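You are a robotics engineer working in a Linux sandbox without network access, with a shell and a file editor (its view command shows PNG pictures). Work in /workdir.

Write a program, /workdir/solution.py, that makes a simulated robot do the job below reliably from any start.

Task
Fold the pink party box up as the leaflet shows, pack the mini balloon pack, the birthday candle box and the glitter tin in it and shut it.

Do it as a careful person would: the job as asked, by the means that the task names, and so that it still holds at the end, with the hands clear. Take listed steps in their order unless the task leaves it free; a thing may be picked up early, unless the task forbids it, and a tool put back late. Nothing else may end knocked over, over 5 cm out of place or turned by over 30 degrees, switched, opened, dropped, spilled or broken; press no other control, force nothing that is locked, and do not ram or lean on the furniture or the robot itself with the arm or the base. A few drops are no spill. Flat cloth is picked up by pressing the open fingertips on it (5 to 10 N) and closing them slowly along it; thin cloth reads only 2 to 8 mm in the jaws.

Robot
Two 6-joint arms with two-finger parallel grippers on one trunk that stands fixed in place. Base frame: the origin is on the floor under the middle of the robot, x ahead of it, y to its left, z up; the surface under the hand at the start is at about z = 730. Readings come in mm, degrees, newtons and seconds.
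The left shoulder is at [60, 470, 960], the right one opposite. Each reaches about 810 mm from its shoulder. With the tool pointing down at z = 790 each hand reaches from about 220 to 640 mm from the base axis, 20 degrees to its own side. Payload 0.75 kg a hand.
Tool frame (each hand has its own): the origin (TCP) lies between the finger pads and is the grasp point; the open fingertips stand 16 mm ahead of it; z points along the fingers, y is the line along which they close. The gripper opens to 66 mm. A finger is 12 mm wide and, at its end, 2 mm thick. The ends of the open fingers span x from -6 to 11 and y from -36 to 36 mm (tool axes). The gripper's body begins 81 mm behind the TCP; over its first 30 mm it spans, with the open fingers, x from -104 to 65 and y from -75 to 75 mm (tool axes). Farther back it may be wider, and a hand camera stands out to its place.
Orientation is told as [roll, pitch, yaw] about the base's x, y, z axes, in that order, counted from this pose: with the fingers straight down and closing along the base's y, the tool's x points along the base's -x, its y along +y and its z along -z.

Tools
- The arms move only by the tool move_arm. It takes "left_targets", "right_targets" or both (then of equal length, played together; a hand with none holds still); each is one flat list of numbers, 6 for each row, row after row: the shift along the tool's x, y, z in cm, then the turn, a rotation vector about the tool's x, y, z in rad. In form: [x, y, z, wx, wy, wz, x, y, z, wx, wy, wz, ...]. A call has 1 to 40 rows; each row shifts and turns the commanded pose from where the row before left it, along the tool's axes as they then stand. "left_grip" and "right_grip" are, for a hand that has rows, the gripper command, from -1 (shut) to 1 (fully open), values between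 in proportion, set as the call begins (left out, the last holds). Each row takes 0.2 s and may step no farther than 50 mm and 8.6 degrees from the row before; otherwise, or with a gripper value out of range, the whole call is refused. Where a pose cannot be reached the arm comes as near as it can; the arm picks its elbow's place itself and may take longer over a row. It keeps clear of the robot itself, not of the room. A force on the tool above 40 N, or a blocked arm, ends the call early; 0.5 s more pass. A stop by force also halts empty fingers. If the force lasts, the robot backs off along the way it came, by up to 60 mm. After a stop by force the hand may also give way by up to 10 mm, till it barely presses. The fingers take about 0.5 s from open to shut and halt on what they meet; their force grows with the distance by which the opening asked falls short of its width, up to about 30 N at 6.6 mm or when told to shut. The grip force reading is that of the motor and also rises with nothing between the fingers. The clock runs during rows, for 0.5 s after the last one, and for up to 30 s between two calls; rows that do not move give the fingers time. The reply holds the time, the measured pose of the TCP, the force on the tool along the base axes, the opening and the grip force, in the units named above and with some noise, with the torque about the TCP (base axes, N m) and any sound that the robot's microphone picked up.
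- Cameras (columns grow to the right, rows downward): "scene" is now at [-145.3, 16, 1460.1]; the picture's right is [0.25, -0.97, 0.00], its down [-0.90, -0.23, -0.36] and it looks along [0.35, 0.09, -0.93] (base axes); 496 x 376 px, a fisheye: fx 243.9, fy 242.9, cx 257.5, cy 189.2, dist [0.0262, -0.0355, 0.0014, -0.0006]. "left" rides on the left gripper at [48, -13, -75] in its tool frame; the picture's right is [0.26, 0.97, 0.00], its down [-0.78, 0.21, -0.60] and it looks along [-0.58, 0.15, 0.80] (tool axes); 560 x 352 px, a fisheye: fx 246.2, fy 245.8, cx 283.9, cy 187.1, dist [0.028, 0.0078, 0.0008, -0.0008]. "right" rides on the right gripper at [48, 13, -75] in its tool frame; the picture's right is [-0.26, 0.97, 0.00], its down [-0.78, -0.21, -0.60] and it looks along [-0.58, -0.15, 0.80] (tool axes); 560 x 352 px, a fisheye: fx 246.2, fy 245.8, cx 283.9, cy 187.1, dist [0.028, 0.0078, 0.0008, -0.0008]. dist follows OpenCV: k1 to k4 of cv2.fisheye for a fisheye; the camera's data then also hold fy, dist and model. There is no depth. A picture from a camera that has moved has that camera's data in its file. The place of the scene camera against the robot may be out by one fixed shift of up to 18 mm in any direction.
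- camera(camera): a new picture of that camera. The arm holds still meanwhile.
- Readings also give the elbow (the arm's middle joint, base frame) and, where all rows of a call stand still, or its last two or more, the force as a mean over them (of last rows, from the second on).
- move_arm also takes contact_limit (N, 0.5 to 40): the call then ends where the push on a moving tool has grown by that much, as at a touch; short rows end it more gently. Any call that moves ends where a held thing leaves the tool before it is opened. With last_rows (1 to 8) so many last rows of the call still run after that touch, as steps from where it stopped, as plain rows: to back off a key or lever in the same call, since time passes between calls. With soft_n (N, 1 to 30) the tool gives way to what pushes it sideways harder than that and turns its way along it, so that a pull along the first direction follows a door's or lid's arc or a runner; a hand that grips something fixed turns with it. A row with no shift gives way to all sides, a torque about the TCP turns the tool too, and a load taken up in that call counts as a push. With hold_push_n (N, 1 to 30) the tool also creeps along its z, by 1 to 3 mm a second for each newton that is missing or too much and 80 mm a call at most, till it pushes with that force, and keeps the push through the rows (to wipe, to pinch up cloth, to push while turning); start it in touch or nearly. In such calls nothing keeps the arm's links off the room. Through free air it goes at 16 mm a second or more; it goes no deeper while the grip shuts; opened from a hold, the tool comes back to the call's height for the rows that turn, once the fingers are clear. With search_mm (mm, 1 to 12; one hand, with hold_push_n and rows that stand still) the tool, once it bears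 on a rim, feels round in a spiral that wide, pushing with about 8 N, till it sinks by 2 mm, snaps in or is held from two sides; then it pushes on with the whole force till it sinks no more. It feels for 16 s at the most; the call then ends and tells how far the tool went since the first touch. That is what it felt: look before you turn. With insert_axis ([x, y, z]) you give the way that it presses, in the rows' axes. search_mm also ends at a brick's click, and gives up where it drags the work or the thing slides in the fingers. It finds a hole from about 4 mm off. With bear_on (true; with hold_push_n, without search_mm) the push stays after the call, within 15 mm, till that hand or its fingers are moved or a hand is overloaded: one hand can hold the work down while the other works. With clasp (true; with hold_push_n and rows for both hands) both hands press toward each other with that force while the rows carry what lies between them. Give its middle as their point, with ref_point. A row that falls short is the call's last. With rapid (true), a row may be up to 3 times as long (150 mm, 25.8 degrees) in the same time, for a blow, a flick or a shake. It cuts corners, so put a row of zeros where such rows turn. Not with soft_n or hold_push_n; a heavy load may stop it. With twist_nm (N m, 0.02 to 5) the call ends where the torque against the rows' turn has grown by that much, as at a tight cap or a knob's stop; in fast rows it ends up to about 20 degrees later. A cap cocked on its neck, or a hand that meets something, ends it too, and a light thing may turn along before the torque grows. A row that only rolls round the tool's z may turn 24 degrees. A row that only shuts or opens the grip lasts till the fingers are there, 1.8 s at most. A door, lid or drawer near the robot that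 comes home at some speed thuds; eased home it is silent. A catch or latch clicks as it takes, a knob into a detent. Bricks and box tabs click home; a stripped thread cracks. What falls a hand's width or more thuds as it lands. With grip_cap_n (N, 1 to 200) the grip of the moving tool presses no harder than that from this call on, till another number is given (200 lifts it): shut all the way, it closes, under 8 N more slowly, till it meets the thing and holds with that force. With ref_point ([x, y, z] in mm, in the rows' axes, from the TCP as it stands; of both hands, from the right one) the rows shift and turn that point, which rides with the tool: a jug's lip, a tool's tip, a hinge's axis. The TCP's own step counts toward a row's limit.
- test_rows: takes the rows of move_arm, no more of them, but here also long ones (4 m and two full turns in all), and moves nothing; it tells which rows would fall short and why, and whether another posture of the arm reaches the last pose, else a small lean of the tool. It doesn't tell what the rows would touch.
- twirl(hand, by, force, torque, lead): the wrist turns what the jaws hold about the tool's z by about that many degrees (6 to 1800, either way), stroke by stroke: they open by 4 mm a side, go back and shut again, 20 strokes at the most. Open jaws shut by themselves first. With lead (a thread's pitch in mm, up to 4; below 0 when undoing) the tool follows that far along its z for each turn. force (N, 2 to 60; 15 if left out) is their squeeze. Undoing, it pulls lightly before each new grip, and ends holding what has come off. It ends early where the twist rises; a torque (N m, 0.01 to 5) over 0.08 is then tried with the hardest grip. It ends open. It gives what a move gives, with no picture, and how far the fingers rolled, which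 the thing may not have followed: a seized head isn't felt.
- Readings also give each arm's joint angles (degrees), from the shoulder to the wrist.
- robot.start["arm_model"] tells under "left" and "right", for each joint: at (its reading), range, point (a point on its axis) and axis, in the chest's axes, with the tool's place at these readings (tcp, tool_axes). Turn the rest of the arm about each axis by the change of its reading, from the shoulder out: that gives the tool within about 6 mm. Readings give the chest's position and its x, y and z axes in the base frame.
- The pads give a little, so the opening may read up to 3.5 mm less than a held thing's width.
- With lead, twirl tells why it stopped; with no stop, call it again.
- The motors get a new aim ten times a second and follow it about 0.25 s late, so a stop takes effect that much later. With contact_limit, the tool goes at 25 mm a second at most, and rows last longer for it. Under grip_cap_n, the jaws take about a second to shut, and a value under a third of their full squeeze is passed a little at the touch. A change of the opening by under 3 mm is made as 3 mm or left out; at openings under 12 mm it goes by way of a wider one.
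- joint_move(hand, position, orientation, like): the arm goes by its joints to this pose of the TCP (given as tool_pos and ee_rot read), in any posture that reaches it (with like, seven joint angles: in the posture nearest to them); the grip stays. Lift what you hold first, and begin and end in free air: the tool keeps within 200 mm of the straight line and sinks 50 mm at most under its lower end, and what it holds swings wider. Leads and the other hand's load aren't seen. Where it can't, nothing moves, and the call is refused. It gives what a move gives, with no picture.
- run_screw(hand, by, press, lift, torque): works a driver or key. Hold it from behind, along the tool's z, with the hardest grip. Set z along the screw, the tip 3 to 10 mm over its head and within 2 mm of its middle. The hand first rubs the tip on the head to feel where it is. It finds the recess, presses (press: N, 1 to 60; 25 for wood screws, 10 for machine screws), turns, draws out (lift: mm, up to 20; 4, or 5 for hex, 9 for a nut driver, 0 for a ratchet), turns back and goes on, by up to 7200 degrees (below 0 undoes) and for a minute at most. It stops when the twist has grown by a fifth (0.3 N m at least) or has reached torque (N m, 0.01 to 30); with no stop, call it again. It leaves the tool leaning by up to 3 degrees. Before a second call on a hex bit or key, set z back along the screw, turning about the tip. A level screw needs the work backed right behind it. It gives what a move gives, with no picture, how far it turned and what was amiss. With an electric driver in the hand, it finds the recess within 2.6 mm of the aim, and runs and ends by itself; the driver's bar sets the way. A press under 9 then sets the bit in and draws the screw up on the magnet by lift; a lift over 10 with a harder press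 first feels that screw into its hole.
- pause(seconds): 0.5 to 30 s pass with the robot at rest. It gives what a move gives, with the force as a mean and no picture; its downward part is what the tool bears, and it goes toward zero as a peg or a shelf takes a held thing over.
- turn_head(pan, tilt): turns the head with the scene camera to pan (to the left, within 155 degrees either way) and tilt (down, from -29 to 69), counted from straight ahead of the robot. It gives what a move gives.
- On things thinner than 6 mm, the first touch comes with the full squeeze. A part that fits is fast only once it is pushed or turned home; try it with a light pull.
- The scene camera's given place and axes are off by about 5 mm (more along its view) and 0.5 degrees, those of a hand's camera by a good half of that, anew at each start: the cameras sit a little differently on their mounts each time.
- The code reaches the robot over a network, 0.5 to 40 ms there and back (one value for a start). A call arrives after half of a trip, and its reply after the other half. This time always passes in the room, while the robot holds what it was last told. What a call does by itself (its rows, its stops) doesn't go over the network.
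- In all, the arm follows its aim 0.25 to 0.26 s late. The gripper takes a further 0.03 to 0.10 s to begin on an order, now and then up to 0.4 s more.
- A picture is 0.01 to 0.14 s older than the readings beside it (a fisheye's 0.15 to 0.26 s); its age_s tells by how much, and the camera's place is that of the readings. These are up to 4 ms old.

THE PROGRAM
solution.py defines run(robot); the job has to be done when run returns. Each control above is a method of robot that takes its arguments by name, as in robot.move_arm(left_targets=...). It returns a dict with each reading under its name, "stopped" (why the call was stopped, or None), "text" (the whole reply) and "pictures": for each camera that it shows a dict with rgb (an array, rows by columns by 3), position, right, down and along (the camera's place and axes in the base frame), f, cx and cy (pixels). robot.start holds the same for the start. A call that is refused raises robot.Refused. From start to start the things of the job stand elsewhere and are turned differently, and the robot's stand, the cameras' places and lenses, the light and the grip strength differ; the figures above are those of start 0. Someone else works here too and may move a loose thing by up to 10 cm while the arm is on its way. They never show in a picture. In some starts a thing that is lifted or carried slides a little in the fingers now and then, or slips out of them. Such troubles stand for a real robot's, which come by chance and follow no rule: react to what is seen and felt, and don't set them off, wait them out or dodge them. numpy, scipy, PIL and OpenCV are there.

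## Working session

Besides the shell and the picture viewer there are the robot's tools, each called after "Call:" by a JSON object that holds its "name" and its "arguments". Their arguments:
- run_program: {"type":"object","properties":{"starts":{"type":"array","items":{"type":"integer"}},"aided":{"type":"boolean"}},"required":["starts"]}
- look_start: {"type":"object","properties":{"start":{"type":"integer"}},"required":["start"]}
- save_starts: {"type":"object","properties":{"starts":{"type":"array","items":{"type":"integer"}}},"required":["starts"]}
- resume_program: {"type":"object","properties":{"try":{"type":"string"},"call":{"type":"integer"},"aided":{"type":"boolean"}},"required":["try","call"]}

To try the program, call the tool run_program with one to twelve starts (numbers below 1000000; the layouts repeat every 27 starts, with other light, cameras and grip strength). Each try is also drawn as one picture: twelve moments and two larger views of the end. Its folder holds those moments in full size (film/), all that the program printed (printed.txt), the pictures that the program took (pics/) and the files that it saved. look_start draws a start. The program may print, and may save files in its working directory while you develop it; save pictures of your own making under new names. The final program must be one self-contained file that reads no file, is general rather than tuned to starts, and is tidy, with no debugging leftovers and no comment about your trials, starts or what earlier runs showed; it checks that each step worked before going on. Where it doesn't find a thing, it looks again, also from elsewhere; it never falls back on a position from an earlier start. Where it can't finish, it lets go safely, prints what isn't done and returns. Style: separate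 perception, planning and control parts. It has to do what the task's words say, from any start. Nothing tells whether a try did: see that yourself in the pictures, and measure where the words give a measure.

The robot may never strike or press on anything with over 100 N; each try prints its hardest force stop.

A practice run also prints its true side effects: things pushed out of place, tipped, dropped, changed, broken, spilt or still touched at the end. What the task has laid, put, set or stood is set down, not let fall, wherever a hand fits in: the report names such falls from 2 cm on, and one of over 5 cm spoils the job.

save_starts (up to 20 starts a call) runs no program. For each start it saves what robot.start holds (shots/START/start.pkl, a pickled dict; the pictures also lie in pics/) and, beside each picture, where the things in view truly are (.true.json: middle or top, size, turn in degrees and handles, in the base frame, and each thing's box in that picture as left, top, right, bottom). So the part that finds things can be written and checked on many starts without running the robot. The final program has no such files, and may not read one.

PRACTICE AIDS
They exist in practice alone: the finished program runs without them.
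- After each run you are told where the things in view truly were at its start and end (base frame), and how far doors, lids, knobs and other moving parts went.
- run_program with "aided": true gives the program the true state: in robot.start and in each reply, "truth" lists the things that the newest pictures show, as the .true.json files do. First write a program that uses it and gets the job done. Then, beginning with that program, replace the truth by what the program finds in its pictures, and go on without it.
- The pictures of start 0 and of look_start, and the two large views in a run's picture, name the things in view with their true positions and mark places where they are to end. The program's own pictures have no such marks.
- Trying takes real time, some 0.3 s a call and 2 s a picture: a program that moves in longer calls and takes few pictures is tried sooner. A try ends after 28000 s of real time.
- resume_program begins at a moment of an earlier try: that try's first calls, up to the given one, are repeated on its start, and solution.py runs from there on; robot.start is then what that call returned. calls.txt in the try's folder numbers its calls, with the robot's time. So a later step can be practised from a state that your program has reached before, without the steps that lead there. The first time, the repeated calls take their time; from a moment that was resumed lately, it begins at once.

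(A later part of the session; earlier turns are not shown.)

Call:
{"name": "run_program", "arguments": {"starts": [82,94,97,104,90,98,92,83], "aided": true}}

```text
start 82: the program ran to its end; ended at 808 s after 505 calls; force stops 0; side effects: none; picture: runs/089_start82/film.png
truly, at the start (base frame, mm): pink party box middle [309.0, 226.0, 731.0], turned -98.0 degrees; mini balloon pack middle [439.0, -95.0, 747.0], turned -37.0 degrees; pink party box inside top [313.0, 226.0, 733.0], turned -98.0 degrees; birthday candle box middle [329.0, -225.0, 747.0], turned -44.0 degrees; glitter tin middle [384.0, -160.0, 747.0], turned -41.0 degrees; goods board middle [384.0, -160.0, 734.0], turned -41.0 degrees; pink party box back wall middle [388.0, 215.0, 731.0], turned to -0.0 degrees (shut 90.0, open 0.0); pink party box right back ear middle [372.0, 114.0, 731.0], turned to 0.0 degrees (shut 90.0, open 0.0); pink party box lid middle [464.0, 205.0, 731.0], turned to -0.0 degrees (shut 90.0, open 0.0); pink party box left back ear middle [400.0, 317.0, 731.0], turned to 0.0 degrees (shut 90.0, open 0.0); pink party box right outer wall middle [294.0, 116.0, 731.0], turned to -0.0 degrees (shut 90.0, open 0.0); pink party box front wall middle [232.0, 237.0, 731.0], turned to 0.0 degrees (shut 90.0, open 0.0); pink party box left outer wall middle [325.0, 336.0, 731.0], turned to -0.0 degrees (shut 90.0, open 0.0); pink party box right lid wing middle [452.0, 114.0, 731.0], turned to 0.0 degrees (shut 90.0, open 0.0); pink party box right wall top middle [290.0, 86.0, 731.0], turned to -0.0 degrees (shut 90.0, open 0.0); pink party box left lid wing middle [478.0, 296.0, 731.0], turned to 0.0 degrees (shut 90.0, open 0.0)
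truly, at the end (base frame, mm): pink party box inside top [320.0, 113.0, 733.0], turned -88.0 degrees; goods board middle [384.0, -160.0, 734.0], turned -41.0 degrees; pink party box right wall top middle [318.0, 33.0, 787.0], turned to 88.8 degrees (shut 90.0, open 0.0); pink party box right outer wall middle [318.0, 29.0, 759.0], turned to 89.5 degrees (shut 90.0, open 0.0); pink party box right inner wall middle [318.0, 36.0, 760.0], turned to 90.5 degrees (shut 90.0, open 0.0); pink party box right lid wing middle [318.0, 43.0, 764.0], turned to 96.4 degrees (shut 90.0, open 0.0); pink party box right front ear middle [288.0, 32.0, 758.0], turned to 89.4 degrees (shut 90.0, open 0.0); pink party box left wall top middle [313.0, 193.0, 787.0], turned to 83.1 degrees (shut 90.0, open 0.0); pink party box left outer wall middle [313.0, 196.0, 759.0], turned to 89.5 degrees (shut 90.0, open 0.0); pink party box left inner wall middle [313.0, 189.0, 761.0], turned to 96.1 degrees (shut 90.0, open 0.0); pink party box left front ear middle [284.0, 192.0, 758.0], turned to 89.4 degrees (shut 90.0, open 0.0); pink party box lid middle [316.0, 113.0, 784.0], turned to 91.4 degrees (shut 90.0, open 0.0); pink party box back wall middle [366.0, 114.0, 759.0], turned to 91.1 degrees (shut 90.0, open 0.0); pink party box tuck flap middle [267.0, 111.0, 758.0], turned to 88.1 degrees (shut 90.0, open 0.0); pink party box front wall middle [264.0, 111.0, 759.0], turned to 89.2 degrees (shut 90.0, open 0.0); box leaflet middle [645.0, 578.0, 863.0], turned -73.0 degrees
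truly, parts that move: pink party box back wall turns from 90 (shut) to 0 (open) degrees: -0 at the start, -1 to 135.8 on the way, 91.1 at the end; pink party box right back ear turns from 90 (shut) to 0 (open) degrees: 0 at the start, -1.4 to 141.2 on the way, 89.4 at the end; pink party box lid turns from 90 (shut) to 0 (open) degrees: -0 at the start, -5.8 to 91.4 on the way, 91.4 at the end; pink party box left back ear turns from 90 (shut) to 0 (open) degrees: 0 at the start, -1.5 to 140.9 on the way, 89.4 at the end; pink party box right outer wall turns from 90 (shut) to 0 (open) degrees: -0 at the start, -7.9 to 90.5 on the way, 89.5 at the end; pink party box front wall turns from 90 (shut) to 0 (open) degrees: 0 at the start, 0 to 138.6 on the way, 89.2 at the end; pink party box left outer wall turns from 90 (shut) to 0 (open) degrees: -0 at the start, -0.1 to 90.5 on the way, 89.5 at the end; pink party box right lid wing turns from 90 (shut) to 0 (open) degrees: 0 at the start, -10.9 to 162.5 on the way, 96.4 at the end
The box is folded, packed and shut.

start 94: the program ran to its end; ended at 892 s after 562 calls; force stops 1, the hardest at 41 N; side effects: none; picture: runs/089_start94/film.png
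truly, at the start (base frame, mm): pink party box middle [399.0, 285.0, 731.0], turned -83.0 degrees; mini balloon pack middle [311.0, -128.0, 747.0], turned 111.0 degrees; pink party box inside top [403.0, 285.0, 733.0], turned -83.0 degrees; birthday candle box middle [474.0, -79.0, 747.0], turned 104.0 degrees; glitter tin middle [392.0, -103.0, 747.0], turned 107.0 degrees; goods board middle [392.0, -103.0, 734.0], turned 107.0 degrees; pink party box back wall middle [478.0, 294.0, 731.0], turned to -0.0 degrees (shut 90.0, open 0.0); pink party box front wall middle [321.0, 276.0, 731.0], turned to 0.0 degrees (shut 90.0, open 0.0); pink party box right outer wall middle [412.0, 175.0, 731.0], turned to -0.0 degrees (shut 90.0, open 0.0); pink party box right back ear middle [488.0, 192.0, 731.0], turned to 0.0 degrees (shut 90.0, open 0.0); pink party box right front ear middle [334.0, 174.0, 731.0], turned to -0.0 degrees (shut 90.0, open 0.0); pink party box left outer wall middle [386.0, 395.0, 731.0], turned to -0.0 degrees (shut 90.0, open 0.0); pink party box right wall top middle [416.0, 144.0, 731.0], turned to -0.0 degrees (shut 90.0, open 0.0); pink party box left back ear middle [464.0, 396.0, 731.0], turned to 0.0 degrees (shut 90.0, open 0.0); pink party box left front ear middle [310.0, 377.0, 731.0], turned to -0.0 degrees (shut 90.0, open 0.0); pink party box left wall top middle [383.0, 426.0, 731.0], turned to -0.0 degrees (shut 90.0, open 0.0)
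truly, at the end (base frame, mm): pink party box inside top [334.0, 104.0, 733.0], turned -90.0 degrees; goods board middle [392.0, -103.0, 734.0], turned 107.0 degrees; pink party box right wall top middle [329.0, 24.0, 787.0], turned to 84.8 degrees (shut 90.0, open 0.0); pink party box right outer wall middle [329.0, 21.0, 759.0], turned to 89.5 degrees (shut 90.0, open 0.0); pink party box right inner wall middle [329.0, 28.0, 760.0], turned to 94.4 degrees (shut 90.0, open 0.0); pink party box right lid wing middle [330.0, 34.0, 764.0], turned to 94.1 degrees (shut 90.0, open 0.0); pink party box left wall top middle [330.0, 185.0, 787.0], turned to 85.2 degrees (shut 90.0, open 0.0); pink party box right front ear middle [300.0, 25.0, 758.0], turned to 89.4 degrees (shut 90.0, open 0.0); pink party box left outer wall middle [330.0, 188.0, 759.0], turned to 89.5 degrees (shut 90.0, open 0.0); pink party box left inner wall middle [330.0, 181.0, 760.0], turned to 94.0 degrees (shut 90.0, open 0.0); pink party box left front ear middle [301.0, 185.0, 758.0], turned to 89.4 degrees (shut 90.0, open 0.0); pink party box lid middle [330.0, 104.0, 784.0], turned to 91.5 degrees (shut 90.0, open 0.0); pink party box back wall middle [381.0, 104.0, 759.0], turned to 91.1 degrees (shut 90.0, open 0.0); pink party box tuck flap middle [281.0, 105.0, 758.0], turned to 88.0 degrees (shut 90.0, open 0.0); pink party box front wall middle [278.0, 105.0, 759.0], turned to 89.3 degrees (shut 90.0, open 0.0); bubble tub middle [618.0, -417.0, 1172.0], turned -89.0 degrees
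truly, parts that move: pink party box back wall turns from 90 (shut) to 0 (open) degrees: -0 at the start, -0.1 to 134.8 on the way, 91.1 at the end; pink party box front wall turns from 90 (shut) to 0 (open) degrees: 0 at the start, 0 to 137.2 on the way, 89.3 at the end; pink party box right outer wall turns from 90 (shut) to 0 (open) degrees: -0 at the start, -5.5 to 90.5 on the way, 89.5 at the end; pink party box right back ear turns from 90 (shut) to 0 (open) degrees: 0 at the start, -0.6 to 140.4 on the way, 89.4 at the end; pink party box right front ear turns from 90 (shut) to 0 (open) degrees: -0 at the start, -3.3 to 135.4 on the way, 89.4 at the end; pink party box left outer wall turns from 90 (shut) to 0 (open) degrees: -0 at the start, -0.2 to 90.5 on the way, 89.5 at the end; pink party box right wall top turns from 90 (shut) to 0 (open) degrees: -0 at the start, -3.1 to 99.5 on the way, 84.8 at the end; pink party box left back ear turns from 90 (shut) to 0 (open) degrees: 0 at the start, -0.8 to 140.8 on the way, 89.4 at the end
Trouble in rolling the left wall: stopped in row 13 (left hand): the force on the tool passed its limit at 41 N (the readings are from after the stop)
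The box is folded, packed and shut.

start 97: the program ran to its end; ended at 800 s after 501 calls; force stops 0; side effects: none; picture: runs/089_start97/film.png
truly, at the start (base frame, mm): pink party box middle [321.0, 210.0, 731.0], turned -90.0 degrees; mini balloon pack middle [383.0, -71.0, 747.0], turned 13.0 degrees; pink party box inside top [325.0, 210.0, 733.0], turned -90.0 degrees; birthday candle box middle [411.0, -238.0, 747.0], turned 6.0 degrees; glitter tin middle [397.0, -155.0, 747.0], turned 9.0 degrees; pink party box back wall middle [400.0, 210.0, 731.0], turned to -0.0 degrees (shut 90.0, open 0.0); pink party box left back ear middle [398.0, 313.0, 731.0], turned to 0.0 degrees (shut 90.0, open 0.0); pink party box lid middle [477.0, 211.0, 731.0], turned to -0.0 degrees (shut 90.0, open 0.0); pink party box left lid wing middle [477.0, 303.0, 731.0], turned to 0.0 degrees (shut 90.0, open 0.0); goods board middle [397.0, -155.0, 734.0], turned 9.0 degrees; pink party box left outer wall middle [320.0, 321.0, 731.0], turned to -0.0 degrees (shut 90.0, open 0.0); pink party box right back ear middle [399.0, 108.0, 731.0], turned to 0.0 degrees (shut 90.0, open 0.0); pink party box right lid wing middle [479.0, 119.0, 731.0], turned to 0.0 degrees (shut 90.0, open 0.0); pink party box left wall top middle [320.0, 352.0, 731.0], turned to -0.0 degrees (shut 90.0, open 0.0); pink party box tuck flap middle [551.0, 212.0, 731.0], turned to -0.0 degrees (shut 90.0, open 0.0); pink party box left inner wall middle [319.0, 382.0, 731.0], turned to -0.0 degrees (shut 90.0, open 0.0)
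truly, at the end (base frame, mm): pink party box inside top [318.0, 106.0, 733.0], turned -90.0 degrees; pink party box right wall top middle [315.0, 26.0, 787.0], turned to 81.4 degrees (shut 90.0, open 0.0); goods board middle [397.0, -155.0, 734.0], turned 9.0 degrees; pink party box right outer wall middle [315.0, 22.0, 759.0], turned to 89.5 degrees (shut 90.0, open 0.0); pink party box right inner wall middle [314.0, 29.0, 761.0], turned to 97.8 degrees (shut 90.0, open 0.0); pink party box right lid wing middle [315.0, 36.0, 764.0], turned to 96.7 degrees (shut 90.0, open 0.0); pink party box right front ear middle [285.0, 26.0, 758.0], turned to 89.4 degrees (shut 90.0, open 0.0); pink party box left wall top middle [314.0, 186.0, 787.0], turned to 83.3 degrees (shut 90.0, open 0.0); pink party box left outer wall middle [314.0, 189.0, 759.0], turned to 89.5 degrees (shut 90.0, open 0.0); pink party box left inner wall middle [314.0, 182.0, 761.0], turned to 95.9 degrees (shut 90.0, open 0.0); pink party box lid middle [315.0, 106.0, 784.0], turned to 91.3 degrees (shut 90.0, open 0.0); pink party box left front ear middle [285.0, 186.0, 758.0], turned to 89.4 degrees (shut 90.0, open 0.0); pink party box back wall middle [365.0, 106.0, 759.0], turned to 91.2 degrees (shut 90.0, open 0.0); pink party box tuck flap middle [265.0, 106.0, 758.0], turned to 88.2 degrees (shut 90.0, open 0.0); pink party box front wall middle [262.0, 106.0, 759.0], turned to 89.2 degrees (shut 90.0, open 0.0); box leaflet middle [600.0, 560.0, 863.0], turned -96.0 degrees
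truly, parts that move: pink party box back wall turns from 90 (shut) to 0 (open) degrees: -0 at the start, -0.1 to 135.2 on the way, 91.2 at the end; pink party box left back ear turns from 90 (shut) to 0 (open) degrees: 0 at the start, -1 to 142 on the way, 89.4 at the end; pink party box lid turns from 90 (shut) to 0 (open) degrees: -0 at the start, -1.3 to 91.3 on the way, 91.3 at the end; pink party box left lid wing turns from 90 (shut) to 0 (open) degrees: 0 at the start, -4 to 163.7 on the way, 97.3 at the end; pink party box left outer wall turns from 90 (shut) to 0 (open) degrees: -0 at the start, -0.2 to 90.5 on the way, 89.5 at the end; pink party box right back ear turns from 90 (shut) to 0 (open) degrees: 0 at the start, -0.9 to 139.7 on the way, 89.8 at the end; pink party box right lid wing turns from 90 (shut) to 0 (open) degrees: 0 at the start, -0.9 to 162.7 on the way, 96.7 at the end; pink party box left wall top turns from 90 (shut) to 0 (open) degrees: -0 at the start, -0 to 99.3 on the way, 83.3 at the end
The box is folded, packed and shut.

start 104: the program ran to its end; ended at 812 s after 502 calls; force stops 0; side effects: none; picture: runs/089_start104/film.png
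truly, at the start (base frame, mm): pink party box middle [388.0, 224.0, 731.0], turned -97.0 degrees; mini balloon pack middle [413.0, -243.0, 747.0], turned 177.0 degrees; pink party box inside top [392.0, 224.0, 733.0], turned -97.0 degrees; birthday candle box middle [432.0, -75.0, 747.0], turned 170.0 degrees; glitter tin middle [423.0, -159.0, 747.0], turned 173.0 degrees; pink party box right outer wall middle [375.0, 114.0, 731.0], turned to -0.0 degrees (shut 90.0, open 0.0); pink party box right wall top middle [372.0, 84.0, 731.0], turned to -0.0 degrees (shut 90.0, open 0.0); pink party box right back ear middle [454.0, 114.0, 731.0], turned to 0.0 degrees (shut 90.0, open 0.0); pink party box right front ear middle [299.0, 132.0, 731.0], turned to -0.0 degrees (shut 90.0, open 0.0); pink party box back wall middle [467.0, 215.0, 731.0], turned to -0.0 degrees (shut 90.0, open 0.0); pink party box right inner wall middle [368.0, 54.0, 731.0], turned to -0.0 degrees (shut 90.0, open 0.0); pink party box front wall middle [310.0, 234.0, 731.0], turned to 0.0 degrees (shut 90.0, open 0.0); goods board middle [423.0, -159.0, 734.0], turned 173.0 degrees; pink party box right lid wing middle [534.0, 115.0, 731.0], turned to 0.0 degrees (shut 90.0, open 0.0); pink party box lid middle [544.0, 206.0, 731.0], turned to -0.0 degrees (shut 90.0, open 0.0); pink party box left outer wall middle [401.0, 335.0, 731.0], turned to -0.0 degrees (shut 90.0, open 0.0)
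truly, at the end (base frame, mm): pink party box inside top [322.0, 107.0, 733.0], turned -89.0 degrees; pink party box right wall top middle [320.0, 26.0, 787.0], turned to 87.2 degrees (shut 90.0, open 0.0); goods board middle [423.0, -159.0, 734.0], turned 174.0 degrees; pink party box right outer wall middle [320.0, 23.0, 759.0], turned to 89.5 degrees (shut 90.0, open 0.0); pink party box right lid wing middle [320.0, 36.0, 764.0], turned to 92.5 degrees (shut 90.0, open 0.0); pink party box right inner wall middle [320.0, 30.0, 760.0], turned to 92.0 degrees (shut 90.0, open 0.0); pink party box right front ear middle [290.0, 26.0, 758.0], turned to 89.4 degrees (shut 90.0, open 0.0); pink party box left wall top middle [316.0, 187.0, 787.0], turned to 87.6 degrees (shut 90.0, open 0.0); pink party box left outer wall middle [316.0, 190.0, 759.0], turned to 89.5 degrees (shut 90.0, open 0.0); pink party box left inner wall middle [316.0, 183.0, 760.0], turned to 91.6 degrees (shut 90.0, open 0.0); pink party box left front ear middle [287.0, 186.0, 758.0], turned to 89.4 degrees (shut 90.0, open 0.0); pink party box lid middle [318.0, 107.0, 784.0], turned to 91.3 degrees (shut 90.0, open 0.0); pink party box back wall middle [369.0, 108.0, 759.0], turned to 91.3 degrees (shut 90.0, open 0.0); pink party box front wall middle [266.0, 106.0, 759.0], turned to 89.2 degrees (shut 90.0, open 0.0); pink party box tuck flap middle [269.0, 106.0, 758.0], turned to 88.2 degrees (shut 90.0, open 0.0)
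truly, parts that move: pink party box right outer wall turns from 90 (shut) to 0 (open) degrees: -0 at the start, -6 to 90.5 on the way, 89.5 at the end; pink party box right wall top turns from 90 (shut) to 0 (open) degrees: -0 at the start, -2.4 to 99.6 on the way, 87.2 at the end; pink party box right back ear turns from 90 (shut) to 0 (open) degrees: 0 at the start, -0.1 to 138.6 on the way, 89.4 at the end; pink party box right front ear turns from 90 (shut) to 0 (open) degrees: -0 at the start, -3.6 to 136.3 on the way, 89.4 at the end; pink party box back wall turns from 90 (shut) to 0 (open) degrees: -0 at the start, -0.2 to 134.2 on the way, 91.3 at the end; pink party box right inner wall turns from 90 (shut) to 0 (open) degrees: -0 at the start, -3.3 to 112.9 on the way, 92 at the end; pink party box front wall turns from 90 (shut) to 0 (open) degrees: 0 at the start, 0 to 137.4 on the way, 89.2 at the end; pink party box right lid wing turns from 90 (shut) to 0 (open) degrees: 0 at the start, -1 to 155.9 on the way, 92.5 at the end
The box is folded, packed and shut.

start 90: the program ran to its end; ended at 801 s after 488 calls; force stops 0; side effects: none; picture: runs/089_start90/film.png
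truly, at the start (base frame, mm): pink party box middle [358.0, 220.0, 731.0], turned -92.0 degrees; mini balloon pack middle [347.0, -141.0, 747.0], turned 90.0 degrees; pink party box inside top [362.0, 220.0, 733.0], turned -92.0 degrees; birthday candle box middle [517.0, -151.0, 747.0], turned 83.0 degrees; glitter tin middle [432.0, -146.0, 747.0], turned 86.0 degrees; goods board middle [432.0, -146.0, 734.0], turned 86.0 degrees; pink party box back wall middle [437.0, 218.0, 731.0], turned to -0.0 degrees (shut 90.0, open 0.0); pink party box front wall middle [280.0, 222.0, 731.0], turned to 0.0 degrees (shut 90.0, open 0.0); pink party box right outer wall middle [355.0, 109.0, 731.0], turned to -0.0 degrees (shut 90.0, open 0.0); pink party box left outer wall middle [362.0, 331.0, 731.0], turned to -0.0 degrees (shut 90.0, open 0.0); pink party box right back ear middle [433.0, 116.0, 731.0], turned to 0.0 degrees (shut 90.0, open 0.0); pink party box left back ear middle [439.0, 320.0, 731.0], turned to 0.0 degrees (shut 90.0, open 0.0); pink party box right front ear middle [278.0, 120.0, 731.0], turned to -0.0 degrees (shut 90.0, open 0.0); pink party box left front ear middle [284.0, 325.0, 731.0], turned to -0.0 degrees (shut 90.0, open 0.0); pink party box right wall top middle [354.0, 78.0, 731.0], turned to -0.0 degrees (shut 90.0, open 0.0); pink party box left wall top middle [362.0, 362.0, 731.0], turned to -0.0 degrees (shut 90.0, open 0.0)
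truly, at the end (base frame, mm): pink party box inside top [330.0, 103.0, 733.0], turned -90.0 degrees; pink party box right wall top middle [326.0, 23.0, 787.0], turned to 81.7 degrees (shut 90.0, open 0.0); goods board middle [432.0, -146.0, 734.0], turned 86.0 degrees; pink party box right outer wall middle [326.0, 19.0, 759.0], turned to 89.5 degrees (shut 90.0, open 0.0); pink party box right inner wall middle [326.0, 27.0, 761.0], turned to 97.4 degrees (shut 90.0, open 0.0); pink party box right lid wing middle [327.0, 32.0, 764.0], turned to 94.2 degrees (shut 90.0, open 0.0); pink party box right front ear middle [297.0, 23.0, 758.0], turned to 89.4 degrees (shut 90.0, open 0.0); pink party box left wall top middle [325.0, 183.0, 787.0], turned to 84.9 degrees (shut 90.0, open 0.0); pink party box left outer wall middle [325.0, 186.0, 759.0], turned to 89.5 degrees (shut 90.0, open 0.0); pink party box left inner wall middle [325.0, 179.0, 760.0], turned to 94.3 degrees (shut 90.0, open 0.0); pink party box lid middle [326.0, 103.0, 784.0], turned to 91.3 degrees (shut 90.0, open 0.0); pink party box left front ear middle [296.0, 183.0, 758.0], turned to 89.4 degrees (shut 90.0, open 0.0); pink party box back wall middle [377.0, 103.0, 759.0], turned to 91.3 degrees (shut 90.0, open 0.0); pink party box tuck flap middle [277.0, 103.0, 758.0], turned to 88.2 degrees (shut 90.0, open 0.0); pink party box front wall middle [274.0, 103.0, 759.0], turned to 89.2 degrees (shut 90.0, open 0.0)
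truly, parts that move: pink party box back wall turns from 90 (shut) to 0 (open) degrees: -0 at the start, -0.1 to 135 on the way, 91.3 at the end; pink party box front wall turns from 90 (shut) to 0 (open) degrees: 0 at the start, 0 to 138.7 on the way, 89.2 at the end; pink party box right outer wall turns from 90 (shut) to 0 (open) degrees: -0 at the start, -5.5 to 90.5 on the way, 89.5 at the end; pink party box left outer wall turns from 90 (shut) to 0 (open) degrees: -0 at the start, -0.1 to 90.5 on the way, 89.5 at the end; pink party box right back ear turns from 90 (shut) to 0 (open) degrees: 0 at the start, -0.7 to 139.3 on the way, 89.4 at the end; pink party box left back ear turns from 90 (shut) to 0 (open) degrees: 0 at the start, -0.8 to 141.4 on the way, 89.4 at the end; pink party box right front ear turns from 90 (shut) to 0 (open) degrees: -0 at the start, -5.6 to 137.6 on the way, 89.4 at the end; pink party box left front ear turns from 90 (shut) to 0 (open) degrees: -0 at the start, -5.6 to 142.3 on the way, 89.4 at the end
The box is folded, packed and shut.

start 98: the program ran to its end; ended at 825 s after 512 calls; force stops 0; side effects: none; picture: runs/089_start98/film.png
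truly, at the start (base frame, mm): pink party box middle [240.0, 206.0, 731.0], turned -88.0 degrees; mini balloon pack middle [327.0, -94.0, 747.0], turned 46.0 degrees; pink party box inside top [244.0, 207.0, 733.0], turned -88.0 degrees; birthday candle box middle [441.0, -220.0, 747.0], turned 39.0 degrees; glitter tin middle [384.0, -157.0, 747.0], turned 42.0 degrees; pink party box lid middle [397.0, 211.0, 731.0], turned to -0.0 degrees (shut 90.0, open 0.0); pink party box tuck flap middle [470.0, 213.0, 731.0], turned to -0.0 degrees (shut 90.0, open 0.0); pink party box left lid wing middle [395.0, 303.0, 731.0], turned to 0.0 degrees (shut 90.0, open 0.0); pink party box back wall middle [319.0, 209.0, 731.0], turned to -0.0 degrees (shut 90.0, open 0.0); pink party box left back ear middle [315.0, 311.0, 731.0], turned to 0.0 degrees (shut 90.0, open 0.0); pink party box right lid wing middle [400.0, 119.0, 731.0], turned to 0.0 degrees (shut 90.0, open 0.0); link plug middle [618.0, 256.0, 738.0], turned 11.0 degrees; pink party box right back ear middle [320.0, 106.0, 731.0], turned to 0.0 degrees (shut 90.0, open 0.0); pink party box left outer wall middle [237.0, 317.0, 731.0], turned to -0.0 degrees (shut 90.0, open 0.0); goods board middle [384.0, -157.0, 734.0], turned 42.0 degrees; pink party box left wall top middle [236.0, 348.0, 731.0], turned to -0.0 degrees (shut 90.0, open 0.0)
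truly, at the end (base frame, mm): pink party box inside top [319.0, 106.0, 733.0], turned -88.0 degrees; goods board middle [384.0, -157.0, 734.0], turned 42.0 degrees; pink party box right wall top middle [317.0, 26.0, 787.0], turned to 89.4 degrees (shut 90.0, open 0.0); pink party box right outer wall middle [317.0, 22.0, 759.0], turned to 89.5 degrees (shut 90.0, open 0.0); pink party box right inner wall middle [317.0, 29.0, 760.0], turned to 89.8 degrees (shut 90.0, open 0.0); pink party box right lid wing middle [318.0, 36.0, 764.0], turned to 95.6 degrees (shut 90.0, open 0.0); pink party box right front ear middle [288.0, 25.0, 758.0], turned to 89.4 degrees (shut 90.0, open 0.0); pink party box left wall top middle [313.0, 186.0, 787.0], turned to 82.7 degrees (shut 90.0, open 0.0); pink party box left outer wall middle [312.0, 189.0, 759.0], turned to 89.5 degrees (shut 90.0, open 0.0); pink party box left inner wall middle [313.0, 182.0, 761.0], turned to 96.5 degrees (shut 90.0, open 0.0); pink party box left front ear middle [283.0, 185.0, 758.0], turned to 89.4 degrees (shut 90.0, open 0.0); pink party box lid middle [315.0, 106.0, 784.0], turned to 91.3 degrees (shut 90.0, open 0.0); pink party box back wall middle [366.0, 107.0, 759.0], turned to 91.2 degrees (shut 90.0, open 0.0); pink party box tuck flap middle [266.0, 104.0, 758.0], turned to 88.2 degrees (shut 90.0, open 0.0); pink party box front wall middle [263.0, 104.0, 759.0], turned to 89.2 degrees (shut 90.0, open 0.0); box leaflet middle [622.0, 530.0, 863.0], turned -99.0 degrees
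truly, parts that move: pink party box lid turns from 90 (shut) to 0 (open) degrees: -0 at the start, -5.7 to 91.4 on the way, 91.3 at the end; pink party box tuck flap turns from 90 (shut) to 0 (open) degrees: -0 at the start, -0 to 110.9 on the way, 88.2 at the end; pink party box left lid wing turns from 90 (shut) to 0 (open) degrees: 0 at the start, -0.5 to 164 on the way, 97.5 at the end; pink party box back wall turns from 90 (shut) to 0 (open) degrees: -0 at the start, -0.1 to 135.4 on the way, 91.2 at the end; pink party box left back ear turns from 90 (shut) to 0 (open) degrees: 0 at the start, -2.5 to 140 on the way, 89.4 at the end; pink party box right lid wing turns from 90 (shut) to 0 (open) degrees: 0 at the start, -10.9 to 161 on the way, 95.6 at the end; pink party box right back ear turns from 90 (shut) to 0 (open) degrees: 0 at the start, -1.1 to 141.1 on the way, 89.5 at the end; pink party box left outer wall turns from 90 (shut) to 0 (open) degrees: -0 at the start, -0.2 to 90.5 on the way, 89.5 at the end
The box is folded, packed and shut.

start 92: the program ran to its end; ended at 830 s after 508 calls; force stops 0; side effects: none; picture: runs/089_start92/film.png
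truly, at the start (base frame, mm): pink party box middle [335.0, 290.0, 731.0], turned -92.0 degrees; mini balloon pack middle [280.0, -64.0, 747.0], turned 84.0 degrees; pink party box inside top [339.0, 290.0, 733.0], turned -92.0 degrees; birthday candle box middle [448.0, -94.0, 747.0], turned 77.0 degrees; glitter tin middle [364.0, -79.0, 747.0], turned 80.0 degrees; goods board middle [364.0, -79.0, 734.0], turned 80.0 degrees; pink party box left back ear middle [415.0, 390.0, 731.0], turned to 0.0 degrees (shut 90.0, open 0.0); pink party box left lid wing middle [494.0, 377.0, 731.0], turned to 0.0 degrees (shut 90.0, open 0.0); pink party box back wall middle [414.0, 288.0, 731.0], turned to -0.0 degrees (shut 90.0, open 0.0); pink party box lid middle [491.0, 285.0, 731.0], turned to -0.0 degrees (shut 90.0, open 0.0); pink party box right inner wall middle [329.0, 119.0, 731.0], turned to -0.0 degrees (shut 90.0, open 0.0); pink party box left outer wall middle [338.0, 401.0, 731.0], turned to -0.0 degrees (shut 90.0, open 0.0); pink party box left wall top middle [339.0, 432.0, 731.0], turned to -0.0 degrees (shut 90.0, open 0.0); pink party box left inner wall middle [340.0, 462.0, 731.0], turned to -0.0 degrees (shut 90.0, open 0.0); pink party box tuck flap middle [565.0, 283.0, 731.0], turned to -0.0 degrees (shut 90.0, open 0.0); pink party box right wall top middle [330.0, 149.0, 731.0], turned to -0.0 degrees (shut 90.0, open 0.0)
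truly, at the end (base frame, mm): pink party box inside top [321.0, 106.0, 733.0], turned -90.0 degrees; pink party box right wall top middle [317.0, 26.0, 787.0], turned to 89.7 degrees (shut 90.0, open 0.0); goods board middle [364.0, -79.0, 734.0], turned 80.0 degrees; pink party box right outer wall middle [317.0, 23.0, 759.0], turned to 89.5 degrees (shut 90.0, open 0.0); pink party box right lid wing middle [317.0, 35.0, 764.0], turned to 92.7 degrees (shut 90.0, open 0.0); pink party box right inner wall middle [317.0, 30.0, 760.0], turned to 89.5 degrees (shut 90.0, open 0.0); pink party box right front ear middle [287.0, 26.0, 758.0], turned to 89.4 degrees (shut 90.0, open 0.0); pink party box left wall top middle [317.0, 186.0, 787.0], turned to 83.7 degrees (shut 90.0, open 0.0); pink party box left outer wall middle [317.0, 190.0, 759.0], turned to 89.5 degrees (shut 90.0, open 0.0); pink party box left inner wall middle [317.0, 182.0, 761.0], turned to 95.5 degrees (shut 90.0, open 0.0); pink party box left front ear middle [288.0, 186.0, 758.0], turned to 89.4 degrees (shut 90.0, open 0.0); pink party box lid middle [317.0, 106.0, 784.0], turned to 91.3 degrees (shut 90.0, open 0.0); pink party box back wall middle [368.0, 106.0, 759.0], turned to 91.3 degrees (shut 90.0, open 0.0); pink party box tuck flap middle [268.0, 106.0, 758.0], turned to 88.3 degrees (shut 90.0, open 0.0); pink party box front wall middle [265.0, 106.0, 759.0], turned to 89.1 degrees (shut 90.0, open 0.0); box leaflet middle [656.0, 582.0, 863.0], turned -81.0 degrees
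truly, parts that move: pink party box left back ear turns from 90 (shut) to 0 (open) degrees: 0 at the start, -3.1 to 140.2 on the way, 89.4 at the end; pink party box left lid wing turns from 90 (shut) to 0 (open) degrees: 0 at the start, -4.5 to 162.7 on the way, 96.7 at the end; pink party box back wall turns from 90 (shut) to 0 (open) degrees: -0 at the start, -0.1 to 135 on the way, 91.3 at the end; pink party box lid turns from 90 (shut) to 0 (open) degrees: -0 at the start, -0.9 to 91.3 on the way, 91.3 at the end; pink party box right inner wall turns from 90 (shut) to 0 (open) degrees: -0 at the start, -3.6 to 110.5 on the way, 89.5 at the end; pink party box left outer wall turns from 90 (shut) to 0 (open) degrees: -0 at the start, -0.2 to 90.5 on the way, 89.5 at the end; pink party box left wall top turns from 90 (shut) to 0 (open) degrees: -0 at the start, -0 to 99.2 on the way, 83.7 at the end; pink party box left inner wall turns from 90 (shut) to 0 (open) degrees: -0 at the start, -2.4 to 109.9 on the way, 95.5 at the end
The box is folded, packed and shut.

start 83: the program ran to its end; ended at 800 s after 503 calls; force stops 0; side effects: none; picture: runs/089_start83/film.png
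truly, at the start (base frame, mm): pink party box middle [350.0, 254.0, 731.0], turned -94.0 degrees; mini balloon pack middle [300.0, -98.0, 747.0], turned 54.0 degrees; pink party box inside top [354.0, 253.0, 733.0], turned -94.0 degrees; birthday candle box middle [430.0, -207.0, 747.0], turned 47.0 degrees; glitter tin middle [365.0, -152.0, 747.0], turned 50.0 degrees; goods board middle [365.0, -152.0, 734.0], turned 50.0 degrees; pink party box right inner wall middle [339.0, 82.0, 731.0], turned to -0.0 degrees (shut 90.0, open 0.0); pink party box right wall top middle [341.0, 112.0, 731.0], turned to -0.0 degrees (shut 90.0, open 0.0); pink party box right front ear middle [266.0, 156.0, 731.0], turned to -0.0 degrees (shut 90.0, open 0.0); pink party box right outer wall middle [343.0, 143.0, 731.0], turned to -0.0 degrees (shut 90.0, open 0.0); pink party box front wall middle [271.0, 258.0, 731.0], turned to 0.0 degrees (shut 90.0, open 0.0); pink party box right back ear middle [421.0, 147.0, 731.0], turned to 0.0 degrees (shut 90.0, open 0.0); pink party box back wall middle [429.0, 249.0, 731.0], turned to -0.0 degrees (shut 90.0, open 0.0); pink party box left front ear middle [279.0, 360.0, 731.0], turned to -0.0 degrees (shut 90.0, open 0.0); link plug middle [618.0, -14.0, 738.0], turned 166.0 degrees; pink party box right lid wing middle [501.0, 152.0, 731.0], turned to 0.0 degrees (shut 90.0, open 0.0)
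truly, at the end (base frame, mm): pink party box inside top [316.0, 108.0, 733.0], turned -88.0 degrees; goods board middle [365.0, -152.0, 734.0], turned 50.0 degrees; pink party box right wall top middle [315.0, 28.0, 787.0], turned to 80.3 degrees (shut 90.0, open 0.0); pink party box right outer wall middle [315.0, 25.0, 759.0], turned to 89.6 degrees (shut 90.0, open 0.0); pink party box right inner wall middle [315.0, 32.0, 761.0], turned to 98.8 degrees (shut 90.0, open 0.0); pink party box right lid wing middle [315.0, 38.0, 764.0], turned to 95.6 degrees (shut 90.0, open 0.0); pink party box right front ear middle [285.0, 27.0, 758.0], turned to 89.4 degrees (shut 90.0, open 0.0); pink party box left wall top middle [310.0, 188.0, 787.0], turned to 83.4 degrees (shut 90.0, open 0.0); pink party box left outer wall middle [310.0, 192.0, 759.0], turned to 89.5 degrees (shut 90.0, open 0.0); pink party box left inner wall middle [310.0, 185.0, 761.0], turned to 95.8 degrees (shut 90.0, open 0.0); pink party box left front ear middle [281.0, 187.0, 758.0], turned to 89.4 degrees (shut 90.0, open 0.0); pink party box lid middle [313.0, 108.0, 784.0], turned to 91.3 degrees (shut 90.0, open 0.0); pink party box back wall middle [363.0, 110.0, 759.0], turned to 91.3 degrees (shut 90.0, open 0.0); pink party box tuck flap middle [264.0, 107.0, 758.0], turned to 88.3 degrees (shut 90.0, open 0.0); pink party box front wall middle [261.0, 107.0, 759.0], turned to 89.1 degrees (shut 90.0, open 0.0); box leaflet middle [600.0, 625.0, 863.0], turned -97.0 degrees
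truly, parts that move: pink party box right inner wall turns from 90 (shut) to 0 (open) degrees: -0 at the start, -3.4 to 109.6 on the way, 98.8 at the end; pink party box right wall top turns from 90 (shut) to 0 (open) degrees: -0 at the start, -1.7 to 99.5 on the way, 80.3 at the end; pink party box right front ear turns from 90 (shut) to 0 (open) degrees: -0 at the start, -4.9 to 137.8 on the way, 89.4 at the end; pink party box right outer wall turns from 90 (shut) to 0 (open) degrees: -0 at the start, -6.5 to 90.5 on the way, 89.6 at the end; pink party box front wall turns from 90 (shut) to 0 (open) degrees: 0 at the start, 0 to 138.3 on the way, 89.1 at the end; pink party box right back ear turns from 90 (shut) to 0 (open) degrees: 0 at the start, -1 to 139.9 on the way, 89.9 at the end; pink party box back wall turns from 90 (shut) to 0 (open) degrees: -0 at the start, -0.1 to 135.3 on the way, 91.3 at the end; pink party box left front ear turns from 90 (shut) to 0 (open) degrees: -0 at the start, -4.9 to 140.2 on the way, 89.4 at the end
The box is folded, packed and shut.
```

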